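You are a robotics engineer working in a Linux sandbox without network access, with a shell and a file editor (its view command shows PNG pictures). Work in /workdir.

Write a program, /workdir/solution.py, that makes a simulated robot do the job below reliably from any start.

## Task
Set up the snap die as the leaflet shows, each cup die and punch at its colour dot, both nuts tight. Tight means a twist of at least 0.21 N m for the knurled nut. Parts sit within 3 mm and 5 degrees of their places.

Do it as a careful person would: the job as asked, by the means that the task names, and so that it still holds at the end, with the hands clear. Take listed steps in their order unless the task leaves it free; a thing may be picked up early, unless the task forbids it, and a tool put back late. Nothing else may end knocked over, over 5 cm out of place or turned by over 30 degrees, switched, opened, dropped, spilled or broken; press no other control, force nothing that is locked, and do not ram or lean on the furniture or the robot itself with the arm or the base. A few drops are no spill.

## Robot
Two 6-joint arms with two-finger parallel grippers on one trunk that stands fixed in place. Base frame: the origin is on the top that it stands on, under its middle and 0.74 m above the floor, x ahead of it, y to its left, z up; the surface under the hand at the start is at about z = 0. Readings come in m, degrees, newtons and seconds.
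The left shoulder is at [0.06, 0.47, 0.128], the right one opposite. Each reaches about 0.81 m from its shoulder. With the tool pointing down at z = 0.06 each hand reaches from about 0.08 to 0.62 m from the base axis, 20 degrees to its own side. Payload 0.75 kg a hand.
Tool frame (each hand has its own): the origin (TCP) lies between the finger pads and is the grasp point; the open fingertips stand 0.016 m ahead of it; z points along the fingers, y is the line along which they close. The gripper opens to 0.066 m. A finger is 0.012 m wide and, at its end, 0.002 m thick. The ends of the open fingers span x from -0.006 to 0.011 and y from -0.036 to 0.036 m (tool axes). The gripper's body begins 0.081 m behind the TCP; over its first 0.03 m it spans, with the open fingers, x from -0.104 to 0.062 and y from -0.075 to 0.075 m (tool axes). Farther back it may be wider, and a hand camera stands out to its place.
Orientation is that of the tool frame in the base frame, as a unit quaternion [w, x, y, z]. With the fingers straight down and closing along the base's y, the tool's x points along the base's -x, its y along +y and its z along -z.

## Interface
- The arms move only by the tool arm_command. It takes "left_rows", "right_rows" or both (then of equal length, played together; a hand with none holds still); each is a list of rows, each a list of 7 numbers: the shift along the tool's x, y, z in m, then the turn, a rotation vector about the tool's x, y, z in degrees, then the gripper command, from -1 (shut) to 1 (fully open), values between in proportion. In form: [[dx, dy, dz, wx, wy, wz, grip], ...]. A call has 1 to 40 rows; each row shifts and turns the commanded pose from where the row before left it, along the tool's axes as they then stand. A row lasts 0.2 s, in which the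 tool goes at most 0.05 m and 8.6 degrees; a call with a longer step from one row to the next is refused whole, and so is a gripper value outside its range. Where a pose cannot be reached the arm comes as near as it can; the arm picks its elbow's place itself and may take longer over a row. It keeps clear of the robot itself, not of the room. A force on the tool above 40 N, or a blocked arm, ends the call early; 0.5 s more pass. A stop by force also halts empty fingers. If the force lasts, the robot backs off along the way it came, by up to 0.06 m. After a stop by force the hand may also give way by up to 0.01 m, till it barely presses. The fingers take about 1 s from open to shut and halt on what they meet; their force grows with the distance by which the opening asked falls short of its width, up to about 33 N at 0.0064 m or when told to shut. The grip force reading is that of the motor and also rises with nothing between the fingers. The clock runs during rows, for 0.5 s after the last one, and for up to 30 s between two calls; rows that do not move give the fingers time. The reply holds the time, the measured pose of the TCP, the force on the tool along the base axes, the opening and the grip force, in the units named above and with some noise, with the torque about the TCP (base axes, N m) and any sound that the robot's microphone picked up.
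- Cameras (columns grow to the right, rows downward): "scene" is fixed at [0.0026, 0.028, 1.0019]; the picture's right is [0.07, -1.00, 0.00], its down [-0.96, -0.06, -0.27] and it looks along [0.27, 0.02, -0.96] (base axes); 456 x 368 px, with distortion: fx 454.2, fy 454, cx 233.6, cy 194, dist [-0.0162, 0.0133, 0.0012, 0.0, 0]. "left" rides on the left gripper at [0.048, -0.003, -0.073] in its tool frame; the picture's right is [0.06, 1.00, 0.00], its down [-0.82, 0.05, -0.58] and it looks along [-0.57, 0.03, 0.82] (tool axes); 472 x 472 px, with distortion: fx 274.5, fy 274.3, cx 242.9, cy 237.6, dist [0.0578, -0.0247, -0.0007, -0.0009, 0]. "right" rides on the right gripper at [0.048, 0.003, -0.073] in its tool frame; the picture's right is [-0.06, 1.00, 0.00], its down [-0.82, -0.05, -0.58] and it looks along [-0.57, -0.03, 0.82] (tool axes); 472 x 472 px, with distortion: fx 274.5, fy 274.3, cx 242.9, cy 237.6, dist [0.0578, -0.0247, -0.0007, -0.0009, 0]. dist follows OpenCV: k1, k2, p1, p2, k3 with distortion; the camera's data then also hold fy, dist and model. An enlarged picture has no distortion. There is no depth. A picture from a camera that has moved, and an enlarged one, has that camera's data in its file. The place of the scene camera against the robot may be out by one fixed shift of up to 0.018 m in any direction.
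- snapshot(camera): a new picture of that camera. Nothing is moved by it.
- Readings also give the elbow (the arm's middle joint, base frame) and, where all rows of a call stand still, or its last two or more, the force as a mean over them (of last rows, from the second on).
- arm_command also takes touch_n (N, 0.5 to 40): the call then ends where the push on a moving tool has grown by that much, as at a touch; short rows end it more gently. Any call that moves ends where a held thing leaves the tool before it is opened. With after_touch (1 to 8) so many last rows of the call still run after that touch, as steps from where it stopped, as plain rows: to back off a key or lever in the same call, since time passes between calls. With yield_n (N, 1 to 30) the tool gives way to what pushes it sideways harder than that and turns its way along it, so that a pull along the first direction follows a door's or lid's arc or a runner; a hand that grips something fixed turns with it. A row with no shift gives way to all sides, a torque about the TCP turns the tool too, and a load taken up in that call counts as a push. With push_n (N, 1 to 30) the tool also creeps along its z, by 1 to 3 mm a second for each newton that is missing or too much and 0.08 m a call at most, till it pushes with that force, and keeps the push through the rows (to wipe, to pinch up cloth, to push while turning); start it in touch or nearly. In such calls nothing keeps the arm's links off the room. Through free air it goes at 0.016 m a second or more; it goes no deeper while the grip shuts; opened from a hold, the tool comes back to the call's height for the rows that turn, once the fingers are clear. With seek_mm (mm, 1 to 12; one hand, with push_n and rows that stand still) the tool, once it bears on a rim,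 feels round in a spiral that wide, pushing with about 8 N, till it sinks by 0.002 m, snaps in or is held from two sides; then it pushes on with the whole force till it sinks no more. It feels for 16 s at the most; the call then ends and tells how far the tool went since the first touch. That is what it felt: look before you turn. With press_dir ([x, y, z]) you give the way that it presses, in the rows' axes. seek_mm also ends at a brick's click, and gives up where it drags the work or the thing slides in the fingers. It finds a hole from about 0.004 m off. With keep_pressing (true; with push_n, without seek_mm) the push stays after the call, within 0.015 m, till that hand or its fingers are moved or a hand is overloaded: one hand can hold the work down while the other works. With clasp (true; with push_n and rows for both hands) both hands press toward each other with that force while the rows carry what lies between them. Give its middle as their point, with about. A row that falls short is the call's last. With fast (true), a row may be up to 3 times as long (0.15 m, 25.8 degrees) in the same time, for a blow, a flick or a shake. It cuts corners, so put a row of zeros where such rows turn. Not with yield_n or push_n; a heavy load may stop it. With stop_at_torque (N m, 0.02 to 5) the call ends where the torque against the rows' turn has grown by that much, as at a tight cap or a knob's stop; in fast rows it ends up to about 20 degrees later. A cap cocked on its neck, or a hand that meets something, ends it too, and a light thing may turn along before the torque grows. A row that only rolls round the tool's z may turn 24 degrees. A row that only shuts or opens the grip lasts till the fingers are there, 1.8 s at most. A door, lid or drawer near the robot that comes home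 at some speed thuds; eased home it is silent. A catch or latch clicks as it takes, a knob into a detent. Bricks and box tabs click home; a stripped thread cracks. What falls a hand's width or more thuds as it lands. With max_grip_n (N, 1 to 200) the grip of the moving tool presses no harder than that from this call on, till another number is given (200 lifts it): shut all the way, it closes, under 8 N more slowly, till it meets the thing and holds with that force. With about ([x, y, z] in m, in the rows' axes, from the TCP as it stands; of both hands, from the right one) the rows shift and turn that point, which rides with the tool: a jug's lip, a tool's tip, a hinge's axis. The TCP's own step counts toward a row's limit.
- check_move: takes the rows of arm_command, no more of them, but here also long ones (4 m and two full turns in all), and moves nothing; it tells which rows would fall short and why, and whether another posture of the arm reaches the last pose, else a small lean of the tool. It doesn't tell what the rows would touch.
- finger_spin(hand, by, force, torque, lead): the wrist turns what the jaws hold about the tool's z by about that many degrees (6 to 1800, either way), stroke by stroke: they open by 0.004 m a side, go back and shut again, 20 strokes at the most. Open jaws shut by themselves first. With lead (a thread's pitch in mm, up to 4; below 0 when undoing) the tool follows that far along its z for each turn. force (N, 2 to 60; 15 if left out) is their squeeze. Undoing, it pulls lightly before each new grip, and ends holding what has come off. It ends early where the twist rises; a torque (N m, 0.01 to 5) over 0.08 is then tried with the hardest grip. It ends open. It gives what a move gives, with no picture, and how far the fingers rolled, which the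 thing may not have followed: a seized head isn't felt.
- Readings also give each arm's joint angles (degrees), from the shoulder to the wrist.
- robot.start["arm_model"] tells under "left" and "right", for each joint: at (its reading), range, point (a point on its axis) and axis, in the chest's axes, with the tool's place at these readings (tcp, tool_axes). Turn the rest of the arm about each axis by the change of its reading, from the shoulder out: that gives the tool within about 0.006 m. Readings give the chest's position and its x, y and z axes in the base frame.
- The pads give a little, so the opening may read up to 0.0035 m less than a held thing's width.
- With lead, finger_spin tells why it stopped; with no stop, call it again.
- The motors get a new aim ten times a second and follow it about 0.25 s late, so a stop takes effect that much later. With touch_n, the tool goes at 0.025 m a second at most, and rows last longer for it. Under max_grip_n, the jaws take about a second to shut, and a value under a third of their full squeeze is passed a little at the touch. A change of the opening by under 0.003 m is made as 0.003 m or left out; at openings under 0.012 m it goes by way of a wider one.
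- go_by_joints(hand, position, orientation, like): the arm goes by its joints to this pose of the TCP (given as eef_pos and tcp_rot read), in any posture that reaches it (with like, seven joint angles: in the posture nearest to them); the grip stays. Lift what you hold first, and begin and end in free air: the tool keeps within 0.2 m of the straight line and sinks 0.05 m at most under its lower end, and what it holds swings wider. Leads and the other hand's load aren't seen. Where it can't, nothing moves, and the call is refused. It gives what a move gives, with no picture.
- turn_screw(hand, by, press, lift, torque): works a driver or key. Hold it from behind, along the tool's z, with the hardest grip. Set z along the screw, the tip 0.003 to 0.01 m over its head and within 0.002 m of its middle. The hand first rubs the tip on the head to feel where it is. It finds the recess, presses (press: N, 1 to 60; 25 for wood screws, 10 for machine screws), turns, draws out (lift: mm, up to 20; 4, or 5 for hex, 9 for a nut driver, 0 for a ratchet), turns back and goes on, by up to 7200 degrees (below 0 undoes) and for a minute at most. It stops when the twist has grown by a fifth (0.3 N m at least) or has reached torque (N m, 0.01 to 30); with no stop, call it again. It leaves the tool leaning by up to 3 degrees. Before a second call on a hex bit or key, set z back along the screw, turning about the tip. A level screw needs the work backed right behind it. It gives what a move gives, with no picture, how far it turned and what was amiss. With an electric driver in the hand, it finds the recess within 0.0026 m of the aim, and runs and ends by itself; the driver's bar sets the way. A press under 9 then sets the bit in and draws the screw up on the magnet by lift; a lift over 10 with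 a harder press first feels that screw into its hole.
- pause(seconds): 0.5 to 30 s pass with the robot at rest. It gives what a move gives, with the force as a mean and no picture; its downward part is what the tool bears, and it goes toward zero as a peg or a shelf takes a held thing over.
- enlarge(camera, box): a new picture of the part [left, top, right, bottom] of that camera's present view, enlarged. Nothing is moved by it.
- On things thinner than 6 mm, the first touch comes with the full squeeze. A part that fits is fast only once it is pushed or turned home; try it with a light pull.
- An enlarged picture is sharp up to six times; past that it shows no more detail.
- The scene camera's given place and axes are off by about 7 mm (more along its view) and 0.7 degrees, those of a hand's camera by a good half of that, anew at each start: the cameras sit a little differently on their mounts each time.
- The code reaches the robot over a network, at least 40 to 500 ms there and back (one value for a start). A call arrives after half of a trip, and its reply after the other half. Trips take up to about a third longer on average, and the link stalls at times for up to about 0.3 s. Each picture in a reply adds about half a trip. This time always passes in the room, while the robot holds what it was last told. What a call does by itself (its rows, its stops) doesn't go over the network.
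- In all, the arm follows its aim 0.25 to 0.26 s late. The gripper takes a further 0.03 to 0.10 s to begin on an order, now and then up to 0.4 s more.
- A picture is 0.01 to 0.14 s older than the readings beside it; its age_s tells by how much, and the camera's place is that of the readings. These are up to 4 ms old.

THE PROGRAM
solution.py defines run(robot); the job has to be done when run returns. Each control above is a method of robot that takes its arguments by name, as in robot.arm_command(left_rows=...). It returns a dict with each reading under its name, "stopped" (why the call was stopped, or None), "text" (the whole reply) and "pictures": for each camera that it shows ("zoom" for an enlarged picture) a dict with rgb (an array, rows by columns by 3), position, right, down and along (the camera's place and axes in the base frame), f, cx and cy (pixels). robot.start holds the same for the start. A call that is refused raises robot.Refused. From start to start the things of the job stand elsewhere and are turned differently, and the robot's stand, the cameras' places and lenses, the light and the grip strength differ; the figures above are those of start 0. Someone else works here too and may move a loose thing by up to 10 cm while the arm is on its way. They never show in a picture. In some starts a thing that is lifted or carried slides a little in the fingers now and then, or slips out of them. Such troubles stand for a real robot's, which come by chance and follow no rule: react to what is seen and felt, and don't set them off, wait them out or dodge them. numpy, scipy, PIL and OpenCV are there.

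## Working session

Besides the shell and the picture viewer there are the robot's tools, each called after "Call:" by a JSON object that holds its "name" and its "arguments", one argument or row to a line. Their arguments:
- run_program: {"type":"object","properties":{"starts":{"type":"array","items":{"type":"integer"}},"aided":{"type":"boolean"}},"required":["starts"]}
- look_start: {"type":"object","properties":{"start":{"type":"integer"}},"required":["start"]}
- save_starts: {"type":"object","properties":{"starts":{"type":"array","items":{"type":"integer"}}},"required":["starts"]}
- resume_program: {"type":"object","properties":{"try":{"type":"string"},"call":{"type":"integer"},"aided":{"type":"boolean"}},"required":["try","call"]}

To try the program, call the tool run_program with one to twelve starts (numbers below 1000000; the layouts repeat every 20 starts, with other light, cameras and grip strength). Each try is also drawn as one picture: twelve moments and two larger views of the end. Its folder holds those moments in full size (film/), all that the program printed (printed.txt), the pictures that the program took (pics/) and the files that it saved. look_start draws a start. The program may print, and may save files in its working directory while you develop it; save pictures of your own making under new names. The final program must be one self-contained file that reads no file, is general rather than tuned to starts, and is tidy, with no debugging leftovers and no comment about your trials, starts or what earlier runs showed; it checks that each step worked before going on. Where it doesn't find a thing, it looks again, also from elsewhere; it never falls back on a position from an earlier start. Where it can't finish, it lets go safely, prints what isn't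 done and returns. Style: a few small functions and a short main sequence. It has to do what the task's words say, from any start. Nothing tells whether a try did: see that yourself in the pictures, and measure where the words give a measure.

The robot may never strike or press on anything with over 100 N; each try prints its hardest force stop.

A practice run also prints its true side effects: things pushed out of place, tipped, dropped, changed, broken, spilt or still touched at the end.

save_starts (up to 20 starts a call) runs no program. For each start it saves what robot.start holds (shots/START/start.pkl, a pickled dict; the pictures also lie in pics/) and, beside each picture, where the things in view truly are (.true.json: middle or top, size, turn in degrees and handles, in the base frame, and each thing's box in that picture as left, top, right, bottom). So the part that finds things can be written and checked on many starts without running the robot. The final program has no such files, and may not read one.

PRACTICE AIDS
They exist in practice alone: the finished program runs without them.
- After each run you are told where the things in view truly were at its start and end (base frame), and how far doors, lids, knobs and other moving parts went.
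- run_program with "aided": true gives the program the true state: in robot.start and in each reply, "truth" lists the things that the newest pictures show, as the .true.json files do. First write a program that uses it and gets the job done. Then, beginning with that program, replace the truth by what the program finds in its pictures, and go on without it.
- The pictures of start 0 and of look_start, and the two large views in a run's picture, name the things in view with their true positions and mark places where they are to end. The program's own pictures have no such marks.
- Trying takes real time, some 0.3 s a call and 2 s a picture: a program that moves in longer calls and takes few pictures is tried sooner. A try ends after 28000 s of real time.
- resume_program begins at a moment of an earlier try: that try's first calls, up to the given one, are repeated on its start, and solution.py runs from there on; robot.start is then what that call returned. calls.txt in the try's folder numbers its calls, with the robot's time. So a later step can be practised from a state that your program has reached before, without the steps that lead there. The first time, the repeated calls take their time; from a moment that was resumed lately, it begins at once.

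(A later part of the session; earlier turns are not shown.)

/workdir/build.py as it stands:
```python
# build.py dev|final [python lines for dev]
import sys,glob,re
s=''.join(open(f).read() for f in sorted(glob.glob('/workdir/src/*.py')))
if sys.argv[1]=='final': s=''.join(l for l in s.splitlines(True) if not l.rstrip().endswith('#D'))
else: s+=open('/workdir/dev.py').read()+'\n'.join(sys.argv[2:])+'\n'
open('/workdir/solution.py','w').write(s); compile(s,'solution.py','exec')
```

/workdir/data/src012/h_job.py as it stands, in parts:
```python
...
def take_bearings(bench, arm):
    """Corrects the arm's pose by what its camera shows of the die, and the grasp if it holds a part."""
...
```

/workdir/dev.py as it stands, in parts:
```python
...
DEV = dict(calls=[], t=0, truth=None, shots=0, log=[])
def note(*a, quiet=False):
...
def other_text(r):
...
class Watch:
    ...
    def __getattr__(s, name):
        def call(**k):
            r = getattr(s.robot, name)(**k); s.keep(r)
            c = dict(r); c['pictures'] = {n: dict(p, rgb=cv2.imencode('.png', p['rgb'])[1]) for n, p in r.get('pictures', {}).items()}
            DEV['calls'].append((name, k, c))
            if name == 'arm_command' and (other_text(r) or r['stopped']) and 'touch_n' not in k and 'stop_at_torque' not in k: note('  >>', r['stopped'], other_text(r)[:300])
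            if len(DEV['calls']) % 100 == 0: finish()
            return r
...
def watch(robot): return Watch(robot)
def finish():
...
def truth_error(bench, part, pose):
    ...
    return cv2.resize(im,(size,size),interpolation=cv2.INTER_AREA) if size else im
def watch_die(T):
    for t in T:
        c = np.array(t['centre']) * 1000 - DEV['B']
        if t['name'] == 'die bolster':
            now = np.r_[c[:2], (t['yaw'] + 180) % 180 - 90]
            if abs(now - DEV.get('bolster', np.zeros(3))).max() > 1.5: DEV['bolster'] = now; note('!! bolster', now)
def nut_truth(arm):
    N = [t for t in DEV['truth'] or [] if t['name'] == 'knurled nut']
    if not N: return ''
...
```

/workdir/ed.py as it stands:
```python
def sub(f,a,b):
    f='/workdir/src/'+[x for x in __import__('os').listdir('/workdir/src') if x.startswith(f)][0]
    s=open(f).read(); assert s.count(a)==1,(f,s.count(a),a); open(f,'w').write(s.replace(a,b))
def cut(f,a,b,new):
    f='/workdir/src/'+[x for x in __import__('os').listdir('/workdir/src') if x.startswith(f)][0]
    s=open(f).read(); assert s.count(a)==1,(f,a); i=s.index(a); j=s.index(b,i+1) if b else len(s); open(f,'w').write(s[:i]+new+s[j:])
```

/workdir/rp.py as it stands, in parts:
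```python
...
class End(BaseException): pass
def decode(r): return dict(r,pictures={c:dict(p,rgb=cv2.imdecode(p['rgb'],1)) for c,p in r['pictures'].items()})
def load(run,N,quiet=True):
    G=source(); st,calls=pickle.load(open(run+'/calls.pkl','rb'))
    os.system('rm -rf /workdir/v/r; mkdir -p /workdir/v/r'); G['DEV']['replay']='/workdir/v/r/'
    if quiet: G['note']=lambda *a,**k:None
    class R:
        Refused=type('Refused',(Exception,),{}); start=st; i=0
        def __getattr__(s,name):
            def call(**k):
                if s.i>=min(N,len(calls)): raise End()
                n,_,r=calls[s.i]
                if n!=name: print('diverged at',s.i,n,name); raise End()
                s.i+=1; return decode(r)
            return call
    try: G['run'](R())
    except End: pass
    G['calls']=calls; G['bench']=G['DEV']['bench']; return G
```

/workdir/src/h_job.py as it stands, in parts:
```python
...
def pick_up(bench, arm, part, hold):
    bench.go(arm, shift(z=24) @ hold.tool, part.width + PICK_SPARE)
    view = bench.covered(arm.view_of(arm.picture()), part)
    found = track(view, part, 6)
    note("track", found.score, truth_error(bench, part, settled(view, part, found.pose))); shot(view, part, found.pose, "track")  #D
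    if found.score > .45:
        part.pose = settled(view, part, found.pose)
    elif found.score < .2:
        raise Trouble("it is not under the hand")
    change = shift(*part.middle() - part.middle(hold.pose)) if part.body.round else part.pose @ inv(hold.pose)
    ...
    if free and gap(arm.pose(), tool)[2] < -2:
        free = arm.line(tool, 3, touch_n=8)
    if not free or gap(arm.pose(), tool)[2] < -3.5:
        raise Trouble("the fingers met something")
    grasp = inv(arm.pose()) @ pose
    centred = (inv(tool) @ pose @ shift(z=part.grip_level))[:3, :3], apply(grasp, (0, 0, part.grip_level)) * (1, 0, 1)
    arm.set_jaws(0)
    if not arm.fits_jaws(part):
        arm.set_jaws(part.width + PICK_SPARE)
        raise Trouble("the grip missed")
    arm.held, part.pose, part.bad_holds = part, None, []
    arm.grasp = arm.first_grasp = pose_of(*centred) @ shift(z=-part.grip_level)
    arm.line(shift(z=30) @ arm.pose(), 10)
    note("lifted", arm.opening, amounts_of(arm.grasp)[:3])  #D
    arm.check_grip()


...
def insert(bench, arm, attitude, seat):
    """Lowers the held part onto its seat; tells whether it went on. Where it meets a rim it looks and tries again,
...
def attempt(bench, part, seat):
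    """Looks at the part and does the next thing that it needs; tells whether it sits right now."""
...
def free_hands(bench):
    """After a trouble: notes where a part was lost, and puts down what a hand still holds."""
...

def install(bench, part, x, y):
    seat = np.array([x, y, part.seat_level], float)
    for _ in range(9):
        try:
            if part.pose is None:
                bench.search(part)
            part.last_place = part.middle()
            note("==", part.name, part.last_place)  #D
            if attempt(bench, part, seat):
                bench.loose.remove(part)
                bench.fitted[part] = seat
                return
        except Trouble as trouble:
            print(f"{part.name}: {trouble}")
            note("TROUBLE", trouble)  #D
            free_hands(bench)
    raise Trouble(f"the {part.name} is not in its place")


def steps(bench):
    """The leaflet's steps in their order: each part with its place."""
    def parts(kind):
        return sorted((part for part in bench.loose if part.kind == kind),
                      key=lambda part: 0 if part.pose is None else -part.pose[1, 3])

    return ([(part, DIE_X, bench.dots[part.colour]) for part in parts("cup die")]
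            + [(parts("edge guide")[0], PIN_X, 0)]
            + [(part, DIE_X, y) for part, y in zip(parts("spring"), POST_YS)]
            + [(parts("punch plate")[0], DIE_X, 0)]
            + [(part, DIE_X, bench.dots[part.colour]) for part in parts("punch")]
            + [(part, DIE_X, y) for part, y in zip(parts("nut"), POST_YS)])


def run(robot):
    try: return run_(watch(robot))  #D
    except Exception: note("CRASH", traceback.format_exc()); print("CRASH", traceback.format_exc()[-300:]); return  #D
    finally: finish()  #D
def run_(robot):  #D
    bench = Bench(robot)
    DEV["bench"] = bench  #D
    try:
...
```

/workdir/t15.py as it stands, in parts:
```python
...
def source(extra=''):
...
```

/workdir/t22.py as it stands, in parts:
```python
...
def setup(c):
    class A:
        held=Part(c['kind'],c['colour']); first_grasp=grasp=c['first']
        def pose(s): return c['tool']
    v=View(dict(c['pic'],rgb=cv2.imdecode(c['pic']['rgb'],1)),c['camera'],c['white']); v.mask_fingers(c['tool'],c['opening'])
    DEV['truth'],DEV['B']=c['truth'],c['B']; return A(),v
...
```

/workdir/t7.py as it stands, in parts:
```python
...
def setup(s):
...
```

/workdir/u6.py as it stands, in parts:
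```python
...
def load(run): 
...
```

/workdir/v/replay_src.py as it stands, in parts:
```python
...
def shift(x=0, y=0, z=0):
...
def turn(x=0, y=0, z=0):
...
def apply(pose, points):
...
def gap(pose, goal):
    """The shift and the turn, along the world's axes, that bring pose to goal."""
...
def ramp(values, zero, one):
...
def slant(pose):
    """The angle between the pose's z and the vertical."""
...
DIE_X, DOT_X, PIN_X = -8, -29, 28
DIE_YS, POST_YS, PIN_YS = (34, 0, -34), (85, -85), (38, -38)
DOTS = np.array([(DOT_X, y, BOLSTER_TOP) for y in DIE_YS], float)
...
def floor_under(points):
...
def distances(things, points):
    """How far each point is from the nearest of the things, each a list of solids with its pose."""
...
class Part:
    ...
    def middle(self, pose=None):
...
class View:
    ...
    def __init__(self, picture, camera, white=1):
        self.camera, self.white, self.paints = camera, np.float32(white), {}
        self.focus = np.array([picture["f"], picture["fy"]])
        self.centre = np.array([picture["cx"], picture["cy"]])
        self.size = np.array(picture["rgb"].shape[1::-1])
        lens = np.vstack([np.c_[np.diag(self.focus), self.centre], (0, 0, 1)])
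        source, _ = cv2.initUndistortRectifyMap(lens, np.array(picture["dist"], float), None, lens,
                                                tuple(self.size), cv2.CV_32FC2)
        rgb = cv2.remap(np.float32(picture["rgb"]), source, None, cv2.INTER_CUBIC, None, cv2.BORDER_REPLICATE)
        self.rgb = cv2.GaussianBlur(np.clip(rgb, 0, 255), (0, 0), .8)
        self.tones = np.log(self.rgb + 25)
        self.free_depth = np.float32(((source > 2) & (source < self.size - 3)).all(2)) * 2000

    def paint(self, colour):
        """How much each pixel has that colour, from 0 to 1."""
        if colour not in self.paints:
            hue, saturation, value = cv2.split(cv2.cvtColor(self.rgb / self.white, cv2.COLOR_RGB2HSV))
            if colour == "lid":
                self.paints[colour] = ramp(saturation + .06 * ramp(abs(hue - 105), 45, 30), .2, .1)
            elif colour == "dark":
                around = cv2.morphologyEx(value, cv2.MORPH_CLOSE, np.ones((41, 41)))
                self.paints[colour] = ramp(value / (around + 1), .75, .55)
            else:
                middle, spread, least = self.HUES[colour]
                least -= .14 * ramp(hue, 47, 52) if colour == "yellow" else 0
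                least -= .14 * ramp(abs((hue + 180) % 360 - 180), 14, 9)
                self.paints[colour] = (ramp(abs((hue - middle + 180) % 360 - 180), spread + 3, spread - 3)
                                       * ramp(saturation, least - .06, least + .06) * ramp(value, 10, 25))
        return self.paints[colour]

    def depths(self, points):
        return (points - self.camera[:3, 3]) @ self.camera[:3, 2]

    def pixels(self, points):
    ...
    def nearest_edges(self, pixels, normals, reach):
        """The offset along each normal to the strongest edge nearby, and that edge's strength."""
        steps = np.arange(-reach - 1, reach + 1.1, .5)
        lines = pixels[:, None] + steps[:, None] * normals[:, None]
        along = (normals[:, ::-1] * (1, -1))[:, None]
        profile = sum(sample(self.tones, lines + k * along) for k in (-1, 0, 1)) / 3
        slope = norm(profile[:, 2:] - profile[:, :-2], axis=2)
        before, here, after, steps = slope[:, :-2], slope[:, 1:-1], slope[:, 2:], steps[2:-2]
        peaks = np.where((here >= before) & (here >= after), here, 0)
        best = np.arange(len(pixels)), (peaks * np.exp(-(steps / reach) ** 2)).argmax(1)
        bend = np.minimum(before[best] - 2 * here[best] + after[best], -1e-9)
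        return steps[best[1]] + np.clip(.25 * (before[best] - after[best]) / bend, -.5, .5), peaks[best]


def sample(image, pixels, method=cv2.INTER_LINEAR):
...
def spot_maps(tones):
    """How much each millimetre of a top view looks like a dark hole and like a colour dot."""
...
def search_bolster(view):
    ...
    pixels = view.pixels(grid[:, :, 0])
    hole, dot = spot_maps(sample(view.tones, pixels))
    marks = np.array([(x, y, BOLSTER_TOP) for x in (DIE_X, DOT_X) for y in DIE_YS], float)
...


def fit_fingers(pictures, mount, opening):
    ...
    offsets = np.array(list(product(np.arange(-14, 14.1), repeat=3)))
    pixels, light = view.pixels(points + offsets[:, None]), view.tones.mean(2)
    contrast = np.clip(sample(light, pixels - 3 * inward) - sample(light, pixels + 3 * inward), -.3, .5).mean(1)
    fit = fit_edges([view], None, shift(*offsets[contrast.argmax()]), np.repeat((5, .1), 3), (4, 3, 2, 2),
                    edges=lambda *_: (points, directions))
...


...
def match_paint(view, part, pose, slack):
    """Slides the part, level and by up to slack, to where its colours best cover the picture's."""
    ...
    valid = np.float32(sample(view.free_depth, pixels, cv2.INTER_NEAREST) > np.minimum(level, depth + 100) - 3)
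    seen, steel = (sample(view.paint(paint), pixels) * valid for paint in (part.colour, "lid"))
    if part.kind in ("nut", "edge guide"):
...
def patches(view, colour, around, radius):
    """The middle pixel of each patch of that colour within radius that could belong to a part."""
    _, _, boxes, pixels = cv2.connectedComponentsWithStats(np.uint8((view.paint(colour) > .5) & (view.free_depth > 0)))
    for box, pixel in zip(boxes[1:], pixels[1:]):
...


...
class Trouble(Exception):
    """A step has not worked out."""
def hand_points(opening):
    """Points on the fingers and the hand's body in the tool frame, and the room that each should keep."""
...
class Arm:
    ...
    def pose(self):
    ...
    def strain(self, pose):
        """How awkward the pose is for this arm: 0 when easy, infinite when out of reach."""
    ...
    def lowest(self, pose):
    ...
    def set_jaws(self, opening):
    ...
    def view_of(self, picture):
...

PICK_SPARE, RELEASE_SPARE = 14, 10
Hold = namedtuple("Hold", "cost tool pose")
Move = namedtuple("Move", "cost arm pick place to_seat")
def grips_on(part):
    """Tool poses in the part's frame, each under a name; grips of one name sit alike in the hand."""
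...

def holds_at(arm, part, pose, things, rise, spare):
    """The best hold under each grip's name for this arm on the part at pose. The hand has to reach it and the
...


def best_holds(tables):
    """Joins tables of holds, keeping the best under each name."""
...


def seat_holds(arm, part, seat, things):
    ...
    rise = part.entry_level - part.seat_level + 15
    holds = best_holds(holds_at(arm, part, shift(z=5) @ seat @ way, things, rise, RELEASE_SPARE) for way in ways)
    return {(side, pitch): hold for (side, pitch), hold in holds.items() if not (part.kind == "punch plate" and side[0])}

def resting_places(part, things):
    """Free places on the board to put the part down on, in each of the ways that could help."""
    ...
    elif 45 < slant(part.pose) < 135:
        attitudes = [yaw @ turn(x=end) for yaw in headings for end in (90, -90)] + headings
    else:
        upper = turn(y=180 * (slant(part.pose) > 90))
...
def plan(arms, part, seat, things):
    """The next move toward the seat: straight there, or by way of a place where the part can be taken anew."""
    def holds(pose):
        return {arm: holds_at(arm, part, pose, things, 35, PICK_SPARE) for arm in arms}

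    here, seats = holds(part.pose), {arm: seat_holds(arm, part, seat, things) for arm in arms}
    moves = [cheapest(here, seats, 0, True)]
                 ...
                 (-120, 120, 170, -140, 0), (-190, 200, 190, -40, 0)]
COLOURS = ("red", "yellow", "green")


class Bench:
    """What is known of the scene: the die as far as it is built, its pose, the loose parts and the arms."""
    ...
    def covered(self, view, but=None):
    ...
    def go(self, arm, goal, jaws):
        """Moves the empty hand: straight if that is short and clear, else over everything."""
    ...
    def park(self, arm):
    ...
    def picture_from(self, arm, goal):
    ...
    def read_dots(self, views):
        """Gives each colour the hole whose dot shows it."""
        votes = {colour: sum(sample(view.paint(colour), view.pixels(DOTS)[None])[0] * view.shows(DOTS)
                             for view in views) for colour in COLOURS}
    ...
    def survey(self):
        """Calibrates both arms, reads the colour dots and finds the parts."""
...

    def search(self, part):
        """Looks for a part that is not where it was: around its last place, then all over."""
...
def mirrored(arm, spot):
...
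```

```bash
cd /workdir && python - <<'E'
from ed import *
sub('f','''PICK_SPARE, RELEASE_SPARE = 14, 10
Hold = namedtuple("Hold", "cost tool pose")''','''PICK_SPARE, RELEASE_SPARE, LEAST_SPARE = 14, 10, 7
Hold = namedtuple("Hold", "cost tool pose jaws")''')
cut('f','def holds_at','def best_holds','''def holds_at(arm, part, pose, things, rise, spares):
    """The best hold under each grip's name for this arm on the part at pose. The hand has to reach it and the
    rise above it, and to be clear of the things on its way down, with the jaws wider than the part by a spare."""
    names, grips = grips_on(part)
    facing, options, holds = arm.reading[:3, 1], [], {}
    for name, tool in zip(names, pose @ grips):
        if tool[2, 2] < (-.62 if tool[2, 3] < 50 else -.35) and abs(tool[2, 1]) < .45:
            tool = shift(z=min(3, 5 * abs(tool[2, 0]))) @ tool
            cost = max(arm.strain(tool), arm.strain(shift(z=rise) @ tool))
            cost += 5 * (1 + tool[2, 2]) + 4 * tool[2, 1] ** 2 + 3 * max(0, tool[2, 0]) + .05 * (1 - tool[:3, 1] @ facing)
            cost += 1.5 * sum(norm(gap(tool, bad)) < 25 for bad in part.bad_holds)
            options += [(cost + 2 * rank, name, tool, spare) for rank, spare in enumerate(spares)]
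    hands = {spare: hand_points(part.width + spare) for spare in spares}
    for cost, name, tool, spare in sorted(options, key=lambda option: option[0]):
        if cost < (holds[name].cost if name in holds else np.inf):
            points, room = hands[spare]
            cloud = apply(tool, points) + np.outer((0, 14, 30, 55, 85), (0, 0, 1))[:, None]
            if (cloud[0, :, 2] - room - floor_under(cloud[0])).min() > 0:
                clear = (distances(things, cloud) - room).min()
                cost += 3 * ramp(clear, 7, -3) ** 2 + 3 * (clear < 0)
                if clear > -3 and cost < (holds[name].cost if name in holds else np.inf):
                    holds[name] = Hold(cost, tool, pose, part.width + spare)
    return holds


''')
cut('f','    holds = best_holds(holds_at','def resting_places','''    holds = best_holds(holds_at(arm, part, shift(z=5) @ seat @ way, things, rise, [RELEASE_SPARE]) for way in ways)
    return {(side, pitch): hold._replace(cost=hold.cost + 4 * ramp(180 - slant(hold.tool), 25, 45))
            for (side, pitch), hold in holds.items() if not (part.kind == "punch plate" and side[0])}


''')
sub('f','''        attitudes = [yaw @ turn(x=end) for yaw in headings for end in (90, -90)] + headings
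''','''        attitudes = [yaw @ way for yaw in headings for way in (turn(x=90), turn(x=-90), turn(y=90), turn(y=-90), np.eye(4))]
''')
sub('f','''    def holds(pose):
        return {arm: holds_at(arm, part, pose, things, 35, PICK_SPARE) for arm in arms}

    here, seats = holds(part.pose), {arm''','''    def holds(pose, *spares):
        return {arm: holds_at(arm, part, pose, things, 35, (PICK_SPARE, *spares)) for arm in arms}

    here, seats = holds(part.pose, LEAST_SPARE), {arm''')
sub('h','''    bench.go(arm, shift(z=24) @ hold.tool, part.width + PICK_SPARE)''','''    bench.go(arm, shift(z=24) @ hold.tool, hold.jaws)''')
sub('h','''        arm.set_jaws(part.width + PICK_SPARE)
        raise Trouble("the grip missed")''','''        arm.set_jaws(hold.jaws)
        raise Trouble("the grip missed")''')
E
(python t7.py 0 1 2 3 4 5 6 7 8 9 > v/o1.txt 2>&1 &  python t7.py 10 11 12 13 14 15 16 17 18 19 > v/o2.txt 2>&1; wait); cat v/o1.txt v/o2.txt
```

```text
0|12|nch r-23/-23:1.6|nut l-23/-23:2.2|16s
1|12|17s
2|12|ate l-7/-7:0.7 l-7/-7:0.7|20s
3|12|ing l-7/-7:0.1 r-0/-0:0.0|18s
4|12|ing l-7/-7:0.1 r-0/-0:0.0|17s
5|12|ing l-7/-7:0.1 r-0/-0:0.0|17s
6|12|16s
7|12|ing l-7/-7:0.1 r-0/-0:0.0|17s
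8|12|die l45/-44:5.4 l-45/45:5.2 l-0/-0:0.1|ide r30/-60:8.4 l-68/22:5.0|ate r-15/-15:2.0 r-7/-7:0.7|73s
9|12|ing l-7/-7:0.1 r-0/-0:0.0|18s
10|12|ing l-7/-7:0.1 r-0/-0:0.0|18s
11|12|ing l-7/-7:0.1 r-0/-0:0.0|20s
12|12|ing l-7/-7:0.1 r-0/-0:0.0|18s
13|12|ing l-7/-7:0.1 r-0/-0:0.0|18s
14|12|die r45/-45:5.2 r-45/45:5.2 r-0/-0:0.0|ing l-7/-7:0.1 r-0/-0:0.0|34s
15|12|ing l-7/-7:0.1 r-0/-0:0.0|ate l-15/-15:0.8 r-0/-0:0.6|22s
16|12|ing l-7/-7:0.1 r-0/-0:0.0|18s
17|12|ing l-7/-7:0.1 r-0/-0:0.0|17s
18|12|ing l-7/-7:0.1 r-0/-0:0.0|16s
19|12|ing l-7/-7:0.1 r-0/-0:0.0|19s
```

```bash
cd /workdir && python - <<'E'
from ed import *
sub('g','''COLOURS = ("red", "yellow", "green")
''','''DIE_LOOK = (-125, 70, 165, -15, 0)
COLOURS = ("red", "yellow", "green")
''')
sub('g','''    def search(self, part):''','''    def check_die(self):
        """Looks at the die with both hands; a part that has left its place counts as loose again."""
        views = []
        for arm in sorted(self.arms, key=lambda arm: arm in self.parked):
            views.append(arm.view_of(self.picture_from(arm, mirrored(arm, DIE_LOOK))))
            self.take_bearings(arm, copy.deepcopy(views[-1]))
        for part, seat in list(self.fitted.items()):
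            del self.fitted[part]
            pose = self.base @ shift(*seat)
            matches = [match_paint(self.covered(copy.deepcopy(view)), part, pose, 3) for view in views]
            note("check", part.name, *[np.array([m.overlap, m.shown]) * 100 for m in matches], truth_error(self, part, pose))  #D
            if part.kind != "punch plate" and max((match.overlap for match in matches if match.shown > .35), default=1) < .3:
                part.pose = pose
                self.loose.append(part)
            else:
                self.fitted[part] = seat

    def search(self, part):''')
cut('h','def install','','''def install(bench, part, x, y):
    seat = np.array([x, y, part.seat_level], float)
    for _ in range(12):
        try:
            if part.pose is None:
                bench.search(part)
            part.last_place = part.middle()
            note("==", part.name, part.last_place)  #D
            if attempt(bench, part, seat):
                bench.loose.remove(part)
                bench.fitted[part] = seat
                return
        except Trouble as trouble:
            print(f"{part.name}: {trouble}")
            note("TROUBLE", trouble)  #D
            free_hands(bench)
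    raise Trouble(f"the {part.name} could not be put in its place")


def stages(bench):
    """The leaflet's steps in their order, each a part with its place: those under the plate, then the rest."""
    def parts(kind):
        return sorted((part for part in bench.loose if part.kind == kind),
                      key=lambda part: 0 if part.pose is None else -part.pose[1, 3])

    return ([(part, DIE_X, bench.dots[part.colour]) for part in parts("cup die")]
            + [(parts("edge guide")[0], PIN_X, 0)]
            + [(part, DIE_X, y) for part, y in zip(parts("spring"), POST_YS)],
            [(parts("punch plate")[0], DIE_X, 0)]
            + [(part, DIE_X, bench.dots[part.colour]) for part in parts("punch")]
            + [(part, DIE_X, y) for part, y in zip(parts("nut"), POST_YS)])


def build(bench, steps):
    """Installs the parts in order, looks the die over and puts back what has come out."""
    for _ in range(3):
        for part, x, y in steps:
            if part.kind == DEV.get("stop"): raise Trouble("dev stop")  #D
            if part.kind not in DEV.get("only", part.kind): bench.fitted.setdefault(part, np.array([0, 0, -500.])); continue  #D
            if part not in bench.fitted:
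                install(bench, part, x, y)
        bench.check_die()
        if all(part in bench.fitted for part, _, _ in steps):
            return
    raise Trouble("a part does not stay in its place")


def run(robot):
    try: return run_(watch(robot))  #D
    except Exception: note("CRASH", traceback.format_exc()); print("CRASH", traceback.format_exc()[-300:]); return  #D
    finally: finish()  #D
def run_(robot):  #D
    bench = Bench(robot)
    DEV["bench"] = bench  #D
    try:
        bench.survey()
        for steps in stages(bench):
            build(bench, steps)
    except Trouble as trouble:
        print(f"Stopped: {trouble}.")
    for arm in bench.arms:
        bench.park(arm)
    print(f"Not in place: {', '.join(part.name for part in bench.loose)}." if bench.loose else "The snap die is set up.")
''')
s=open('dev.py').read()
s=s.replace('''def watch_die(T):
    for t in T:
        c = np.array(t['centre']) * 1000 - DEV['B']
''','''def watch_die(T):
    b = DEV.get('bench')
    for t in T:
        c = np.array(t['centre']) * 1000 - DEV['B']
        if t['name'] == 'cup die' and b and sum(p.kind == 'cup die' for p in b.fitted) == 3 and (abs(c[2] - 33) > 1.6 or t['tilt'] > 4):
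            now = np.r_[c, t['tilt']]
            if abs(now - DEV.get('cup', 0)).max() > 5: DEV['cup'] = now; note('!! cup', now)
''')
open('dev.py','w').write(s)
E
sed -n '/^def free_hands/,/^def install/p' src/h_job.py; python build.py dev; python - <<'E'
import sys; sys.path.insert(0,'/workdir')
import os; os.chdir('/workdir')
from t7 import *
for s in (0,2,3):
    arms,P=setup(s)
    print([a.strain(mirrored(a,DIE_LOOK)) for a in arms], [a.lowest(mirrored(a,DIE_LOOK)) for a in arms])
E
```

```text
def free_hands(bench):
    """After a trouble: notes where a part was lost, and puts down what a hand still holds."""
    for arm in bench.arms:
        if arm.held and arm.fits_jaws(arm.held):
            arm.line(shift(z=-foot_level(arm)) @ arm.pose(), 5, touch_n=6)
            let_go(arm)
        elif arm.held:
            arm.held.last_place, arm.held = arm.pose()[:3, 3], None


def install(bench, part, x, y):
[np.float64(0.0), np.float64(0.0016114524874702976)] [np.float64(149.0), np.float64(149.0)]
[np.float64(0.0), np.float64(0.0)] [np.float64(149.0), np.float64(149.0)]
[np.float64(0.0), np.float64(0.0)] [np.float64(149.0), np.float64(149.0)]
```

Call:
{"name": "run_program", "arguments": {
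  "starts": [40,42,43,45,46,48,49,51,54,55,56,58],
  "aided": true
}}

```text
start 40: the simulator could not run this start; take another

start 42: the simulator could not run this start; take another

start 43: the simulator could not run this start; take another

start 45: the simulator could not run this start; take another

start 46: the simulator could not run this start; take another

start 48: the simulator could not run this start; take another

start 49: the simulator could not run this start; take another

start 51: the simulator could not run this start; take another

start 54: the simulator could not run this start; take another

start 55: the simulator could not run this start; take another

start 56: the simulator could not run this start; take another

start 58: the simulator could not run this start; take another
```

```bash
cd /workdir; ls -dt runs/* | head -5; df -h /workdir | tail -1; du -sh runs; free -m | head -2; python -c "
import solution; print('imports', solution.run)"; ls -la runs/022* 2>/dev/null | head
```

```text
runs/022_start54
runs/022_start55
runs/022_start56
runs/022_start49
runs/022_start51
/dev/vda        252G  3.2G   79G   4% /
1.5G	runs
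               total        used        free      shared  buff/cache   available
Mem:            3984         311        3727          13         140        3673
imports <function run at 0x7fe7971e6980>
runs/022_start40:
total 104
drwxr-xr-x  4 agent agent  4096 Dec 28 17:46 .
drwxr-xr-x 68 agent agent  4096 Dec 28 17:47 ..
drwxr-xr-x  2 agent agent  4096 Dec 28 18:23 .link
-rw-r--r--  1 agent agent  2213 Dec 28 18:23 log.txt
drwxr-xr-x  2 agent agent  4096 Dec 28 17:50 pics
-rw-r--r--  1 agent agent     0 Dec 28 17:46 printed.txt
-rw-r--r--  1 agent agent 84308 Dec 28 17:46 solution.py
```

```bash
cd /workdir && for s in 40 42 43 45 46 48 49 51 54 55 56 58; do echo $s $(ls runs/022_start$s/pics | wc -l) $(tail -1 runs/022_start$s/log.txt | cut -c1-90) $(stat -c %y runs/022_start$s/log.txt | cut -c12-19); done; ls -la --time-style=full-iso runs/022_start40/pics | tail -5; ls -la runs/022_start40/.link; ps aux --sort=-rss | head -5 | cut -c1-150; dmesg 2>/dev/null | tail -5
```

```text
40 46 42/114 == green cup die [-96.5 302.6 23.2] 18:23:06
42 46 42/117 learn right 0 0 [0.0 0.0 0.0 0.0 0.0 0.0] 17:50:08
43 46 42/111 == green cup die [-89.3 308.2 24.4] 18:23:55
45 46 42/115 == green cup die [-33.0 359.7 23.0] 18:23:43
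46 46 42/112 == green cup die [-62.4 269.5 25.9] 18:23:46
48 46 42/111 == green cup die [-33.2 360.9 25.9] 18:23:58
49 46 42/110 learn right 0 0 [0.0 0.0 0.0 0.0 0.0 0.0] 17:50:51
51 46 42/113 == green cup die [-97.0 299.4 23.9] 18:23:58
54 46 42/123 == red cup die [-76.8 265.2 25.7] 18:23:48
55 46 42/113 == green cup die [-62.1 369.3 23.5] 18:23:59
56 46 42/125 learn right 0 0 [0.0 0.0 0.0 0.0 0.0 0.0] 17:51:19
58 46 42/124 learn right 0 0 [0.0 0.0 0.0 0.0 0.0 0.0] 17:50:44
-rw-r--r-- 1 agent agent 340591 1970-01-01 00:00:00.000000000 +0000 051_right.png
-rw-r--r-- 1 agent agent    279 1970-01-01 00:00:00.000000000 +0000 053_right.json
-rw-r--r-- 1 agent agent 346941 1970-01-01 00:00:00.000000000 +0000 053_right.png
-rw-r--r-- 1 agent agent    278 1970-01-01 00:00:00.000000000 +0000 056_right.json
-rw-r--r-- 1 agent agent 342943 1970-01-01 00:00:00.000000000 +0000 056_right.png
total 444
drwxr-xr-x 2 agent agent 4096 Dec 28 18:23 .
drwxr-xr-x 4 agent agent 4096 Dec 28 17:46 ..
-rw-r--r-- 1 agent agent 5244 Jan  1  1970 answer0
-rw-r--r-- 1 agent agent 4187 Jan  1  1970 answer1
-rw-r--r-- 1 agent agent 4179 Jan  1  1970 answer10
-rw-r--r-- 1 agent agent 2574 Jan  1  1970 answer11
-rw-r--r-- 1 agent agent 4193 Jan  1  1970 answer12
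-rw-r--r-- 1 agent agent 2574 Jan  1  1970 answer13
-rw-r--r-- 1 agent agent 4187 Jan  1  1970 answer14
-rw-r--r-- 1 agent agent 2574 Jan  1  1970 answer15
-rw-r--r-- 1 agent agent 4185 Jan  1  1970 answer16
-rw-r--r-- 1 agent agent 2574 Jan  1  1970 answer17
-rw-r--r-- 1 agent agent 4197 Jan  1  1970 answer18
-rw-r--r-- 1 agent agent 2574 Jan  1  1970 answer19
-rw-r--r-- 1 agent agent 4189 Jan  1  1970 answer2
-rw-r--r-- 1 agent agent 4197 Jan  1  1970 answer20
-rw-r--r-- 1 agent agent 2574 Jan  1  1970 answer21
-rw-r--r-- 1 agent agent 4197 Jan  1  1970 answer22
-rw-r--r-- 1 agent agent 4187 Jan  1  1970 answer23
-rw-r--r-- 1 agent agent 2576 Jan  1  1970 answer24
-rw-r--r-- 1 agent agent 4200 Jan  1  1970 answer25
-rw-r--r-- 1 agent agent 2583 Jan  1  1970 answer26
-rw-r--r-- 1 agent agent 3853 Jan  1  1970 answer27
-rw-r--r-- 1 agent agent 2234 Jan  1  1970 answer28
-rw-r--r-- 1 agent agent 3859 Jan  1  1970 answer29
-rw-r--r-- 1 agent agent 2574 Jan  1  1970 answer3
-rw-r--r-- 1 agent agent 2234 Jan  1  1970 answer30
-rw-r--r-- 1 agent agent 3711 Jan  1  1970 answer31
-rw-r--r-- 1 agent agent 2088 Jan  1  1970 answer32
-rw-r--r-- 1 agent agent 4189 Jan  1  1970 answer33
-rw-r--r-- 1 agent agent 2576 Jan  1  1970 answer34
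-rw-r--r-- 1 agent agent 4201 Jan  1  1970 answer35
-rw-r--r-- 1 agent agent 2576 Jan  1  1970 answer36
-rw-r--r-- 1 agent agent 4191 Jan  1  1970 answer37
-rw-r--r-- 1 agent agent 2576 Jan  1  1970 answer38
-rw-r--r-- 1 agent agent 4193 Jan  1  1970 answer39
-rw-r--r-- 1 agent agent 4191 Jan  1  1970 answer4
-rw-r--r-- 1 agent agent 2576 Jan  1  1970 answer40
-rw-r--r-- 1 agent agent 4195 Jan  1  1970 answer41
-rw-r--r-- 1 agent agent 2576 Jan  1  1970 answer42
-rw-r--r-- 1 agent agent 2574 Jan  1  1970 answer5
-rw-r--r-- 1 agent agent 4189 Jan  1  1970 answer6
-rw-r--r-- 1 agent agent 2574 Jan  1  1970 answer7
-rw-r--r-- 1 agent agent 4183 Jan  1  1970 answer8
-rw-r--r-- 1 agent agent 2574 Jan  1  1970 answer9
-rw-r--r-- 1 agent agent 3115 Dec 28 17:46 call1
-rw-r--r-- 1 agent agent 2440 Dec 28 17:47 call10
-rw-r--r-- 1 agent agent   63 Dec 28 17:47 call11
-rw-r--r-- 1 agent agent 3484 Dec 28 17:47 call12
-rw-r--r-- 1 agent agent   63 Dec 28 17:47 call13
-rw-r--r-- 1 agent agent 2405 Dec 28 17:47 call14
-rw-r--r-- 1 agent agent   63 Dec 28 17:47 call15
-rw-r--r-- 1 agent agent 2848 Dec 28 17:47 call16
-rw-r--r-- 1 agent agent   63 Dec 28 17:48 call17
-rw-r--r-- 1 agent agent 2027 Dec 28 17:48 call18
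-rw-r--r-- 1 agent agent   63 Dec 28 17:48 call19
-rw-r--r-- 1 agent agent 2712 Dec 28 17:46 call2
-rw-r--r-- 1 agent agent 4514 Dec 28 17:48 call20
-rw-r--r-- 1 agent agent   63 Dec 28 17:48 call21
-rw-r--r-- 1 agent agent 3571 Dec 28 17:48 call22
-rw-r--r-- 1 agent agent 2596 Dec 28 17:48 call23
-rw-r--r-- 1 agent agent   64 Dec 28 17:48 call24
-rw-r--r-- 1 agent agent 3029 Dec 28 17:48 call25
-rw-r--r-- 1 agent agent   64 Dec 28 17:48 call26
-rw-r--r-- 1 agent agent 2554 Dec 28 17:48 call27
-rw-r--r-- 1 agent agent   64 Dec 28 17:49 call28
-rw-r--r-- 1 agent agent 2985 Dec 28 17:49 call29
-rw-r--r-- 1 agent agent   63 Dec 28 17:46 call3
-rw-r--r-- 1 agent agent   64 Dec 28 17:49 call30
-rw-r--r-- 1 agent agent 2288 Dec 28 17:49 call31
-rw-r--r-- 1 agent agent   64 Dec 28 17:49 call32
-rw-r--r-- 1 agent agent 3508 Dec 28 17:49 call33
-rw-r--r-- 1 agent agent   64 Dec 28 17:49 call34
-rw-r--r-- 1 agent agent 2413 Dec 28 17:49 call35
-rw-r--r-- 1 agent agent   64 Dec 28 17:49 call36
-rw-r--r-- 1 agent agent 2690 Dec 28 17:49 call37
-rw-r--r-- 1 agent agent   64 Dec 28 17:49 call38
-rw-r--r-- 1 agent agent 2011 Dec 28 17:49 call39
-rw-r--r-- 1 agent agent 3103 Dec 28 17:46 call4
-rw-r--r-- 1 agent agent   64 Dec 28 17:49 call40
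-rw-r--r-- 1 agent agent 4399 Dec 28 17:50 call41
-rw-r--r-- 1 agent agent   64 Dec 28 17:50 call42
-rw-r--r-- 1 agent agent 3558 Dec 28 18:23 call43
-rw-r--r-- 1 agent agent   63 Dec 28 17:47 call5
-rw-r--r-- 1 agent agent 2562 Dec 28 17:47 call6
-rw-r--r-- 1 agent agent   63 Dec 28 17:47 call7
-rw-r--r-- 1 agent agent 2998 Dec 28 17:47 call8
-rw-r--r-- 1 agent agent   63 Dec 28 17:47 call9
-rw-r--r-- 1 agent agent    5 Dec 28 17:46 pid
-rw-r--r-- 1 agent agent    0 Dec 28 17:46 up
USER       PID %CPU %MEM    VSZ   RSS TTY      STAT START   TIME COMMAND
root         1  0.3  0.3  66204 14060 ?        S<Ll 09:31   1:41 /process_api --firecracker-init --addr 0.0.0.0:2024 --max-ws-buffer-size 32768 --bloc
agent    20851  0.0  0.1   7112  4200 ?        R    18:25   0:00 ps aux --sort=-rss
agent      444  0.0  0.0   6020  3468 ?        Ss   09:31   0:00 bash /dev/fd/3
```

```bash
cd /workdir && cat > mem.py <<'E'
import resource,time,rp,sys
r=lambda:resource.getrusage(resource.RUSAGE_SELF).ru_maxrss/1024
G=rp.source(); print('imports',r())
import pickle,cv2
st,calls=pickle.load(open('runs/021_start3/calls.pkl','rb')); calls=calls[:42]; print('loaded',r())
G['DEV']['replay']='/workdir/v/r/'; G['note']=lambda *a,**k:None
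class R:
    Refused=type('Refused',(Exception,),{}); start=st; i=0
    def __getattr__(s,name):
        def call(**k):
            s.i+=1; return rp.decode(calls[s.i-1][2])
        return call
b=G['Bench'](R()); t=time.process_time(); b.survey(); print('survey',r(),time.process_time()-t)
for p in b.loose: print(p.name, None if p.pose is None else p.middle().round(1),end='; ')
E
python mem.py
```

```text
imports 91.05078125
loaded 109.05078125
survey 369.40234375 36.001759979999996
punch plate [141.8  89.8  23. ]; edge guide [-118.3   59.4   14.5]; spring [137.5 372.6  32.1]; spring [ -0.4 285.6  33.4]; red punch [  74.7 -365.5   54.5]; yellow punch [  67.  -162.4   52.9]; green punch [ 109.4 -238.5   53.6]; nut [ -82.5 -290.9   16.5]; nut [ -96.1 -172.    19. ]; red cup die [-109.6  256.3   26.1]; yellow cup die [-56.9 143.   22.7]; green cup die [-88.6 307.6  22.2]; 
```

```bash
cd /workdir && grep -n "tones\|\.paint(" src/*.py | cut -c1-170; python - <<'E'
from ed import *
sub('b','''        self.tones = np.log(self.rgb + 25)
''','')
cut('b','    def paint(self, colour):','    def depths','''    def tones(self, pixels):
        return np.log(sample(self.rgb, pixels) + 25)

    def paint(self, colour):
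        """How much each pixel has that colour, from 0 to 255."""
        if colour not in self.paints:
            hue, saturation, value = cv2.split(cv2.cvtColor(self.rgb / self.white, cv2.COLOR_RGB2HSV))
            if colour == "lid":
                share = ramp(saturation + .06 * ramp(abs(hue - 105), 45, 30), .2, .1)
            elif colour == "dark":
                share = ramp(value / (cv2.morphologyEx(value, cv2.MORPH_CLOSE, np.ones((41, 41))) + 1), .75, .55)
            else:
                middle, spread, least = self.HUES[colour]
                least -= .14 * ramp(hue, 47, 52) if colour == "yellow" else 0
                least -= .14 * ramp(abs((hue + 180) % 360 - 180), 14, 9)
                share = (ramp(abs((hue - middle + 180) % 360 - 180), spread + 3, spread - 3)
                         * ramp(saturation, least - .06, least + .06) * ramp(value, 10, 25))
            self.paints[colour] = np.uint8(255 * share)
        return self.paints[colour]

    def paint_at(self, colour, pixels):
        return sample(self.paint(colour), pixels) / np.float32(255)

''')
sub('b','sum(sample(self.tones, lines + k * along) for k','sum(self.tones(lines + k * along) for k')
sub('b','spot_maps(sample(view.tones, pixels))','spot_maps(view.tones(pixels))')
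sub('b','''    pixels, light = view.pixels(points + offsets[:, None]), view.tones.mean(2)
    contrast = np.clip(sample(light, pixels - 3 * inward) - sample(light, pixels + 3 * inward), -.3, .5).mean(1)
''','''    pixels, light = view.pixels(points + offsets[:, None]), np.log(view.rgb + 25).mean(2)
    contrast = np.clip(sample(light, pixels - 3 * inward) - sample(light, pixels + 3 * inward), -.3, .5).mean(1)
''')
sub('d','(sample(view.paint(paint), pixels) * valid for','(view.paint_at(paint, pixels) * valid for')
sub('d','(view.paint(colour) > .5)','(view.paint(colour) > 127)')
sub('g','sample(view.paint(colour), view.pixels(DOTS)[None])[0]','view.paint_at(colour, view.pixels(DOTS)[None])[0]')
s=open('dev.py').read()
s=s.replace("rgb=cv2.imencode('.png', p['rgb'])[1]","rgb=store(p['rgb'], n)")
s+='''def store(rgb, cam):
    if DEV.get('replay'): return None
    import os; os.makedirs('own', exist_ok=True)
    f = os.path.abspath('own/%04d_%s.png' % (len(DEV['calls']) + 1, cam)); cv2.imwrite(f, rgb, [cv2.IMWRITE_PNG_COMPRESSION, 1]); return 'own/' + os.path.basename(f)
'''
s=s.replace("DEV['calls'].append((name, k, c))","c['text'] = other_text(r); DEV['calls'].append((name, k, c))")
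open('dev.py','w').write(s)
s=open('rp.py').read()
s=s.replace("def decode(r): return dict(r,pictures={c:dict(p,rgb=cv2.imdecode(p['rgb'],1)) for c,p in r['pictures'].items()})","RUN=['']\ndef image(x): return cv2.imread(RUN[0]+'/'+x) if isinstance(x,str) else cv2.imdecode(x,1)\ndef decode(r): return dict(r,pictures={c:dict(p,rgb=image(p['rgb'])) for c,p in r['pictures'].items()})").replace("    G=source(); st,calls","    RUN[0]=run; G=source(); st,calls")
open('rp.py','w').write(s)
s=open('t22.py').read()
s=s.replace("cv2.imdecode(c['pic']['rgb'],1)","rp.image(c['pic']['rgb'])").replace("    class A:","    rp.RUN[0]='runs/'+c['run']\n    class A:")
open('t22.py','w').write(s)
E
python mem.py; rm -rf runs/022_*
```

```text
src/b_view.py:24:        self.tones = np.log(self.rgb + 25)
src/b_view.py:91:        profile = sum(sample(self.tones, lines + k * along) for k in (-1, 0, 1)) / 3
src/b_view.py:159:def spot_maps(tones):
src/b_view.py:161:    soft = cv2.GaussianBlur(tones, (0, 0), 1)
src/b_view.py:162:    middle = cv2.GaussianBlur(tones, (0, 0), 1.8)
src/b_view.py:175:    hole, dot = spot_maps(sample(view.tones, pixels))
src/b_view.py:206:    pixels, light = view.pixels(points + offsets[:, None]), view.tones.mean(2)
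src/d_find.py:33:    seen, steel = (sample(view.paint(paint), pixels) * valid for paint in (part.colour, "lid"))
src/d_find.py:50:    _, _, boxes, pixels = cv2.connectedComponentsWithStats(np.uint8((view.paint(colour) > .5) & (view.free_depth > 0)))
src/g_bench.py:128:        votes = {colour: sum(sample(view.paint(colour), view.pixels(DOTS)[None])[0] * view.shows(DOTS)
imports 91.08203125
loaded 109.08203125
survey 298.76171875 36.697045173
punch plate [141.9  89.7  22.7]; edge guide [-118.4   59.5   14.6]; spring [137.6 372.7  31.9]; spring [ -0.4 285.7  33.4]; red punch [  74.7 -365.6   54.2]; yellow punch [  67.  -162.4   52.9]; green punch [ 109.5 -238.5   53.6]; nut [ -82.5 -290.9   16.5]; nut [ -96.3 -172.1   18.9]; red cup die [-109.7  256.3   26.1]; yellow cup die [-56.9 143.   22.8]; green cup die [-88.6 307.6  22.2]; 
```

```bash
cd /workdir && python - <<'E'
from ed import *
sub('b','''    pixels, light = view.pixels(points + offsets[:, None]), np.log(view.rgb + 25).mean(2)
    contrast = np.clip(sample(light, pixels - 3 * inward) - sample(light, pixels + 3 * inward), -.3, .5).mean(1)
''','''    light = np.log(view.rgb + 25).mean(2)
    contrast = np.concatenate([
        np.clip(sample(light, pixels - 3 * inward) - sample(light, pixels + 3 * inward), -.3, .5).mean(1)
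        for pixels in (view.pixels(points + some[:, None]) for some in np.array_split(offsets, 29))])
''')
E
python mem.py | head -3; python build.py dev
```

```text
imports 90.921875
loaded 109.046875
survey 236.078125 35.247982259000004
```

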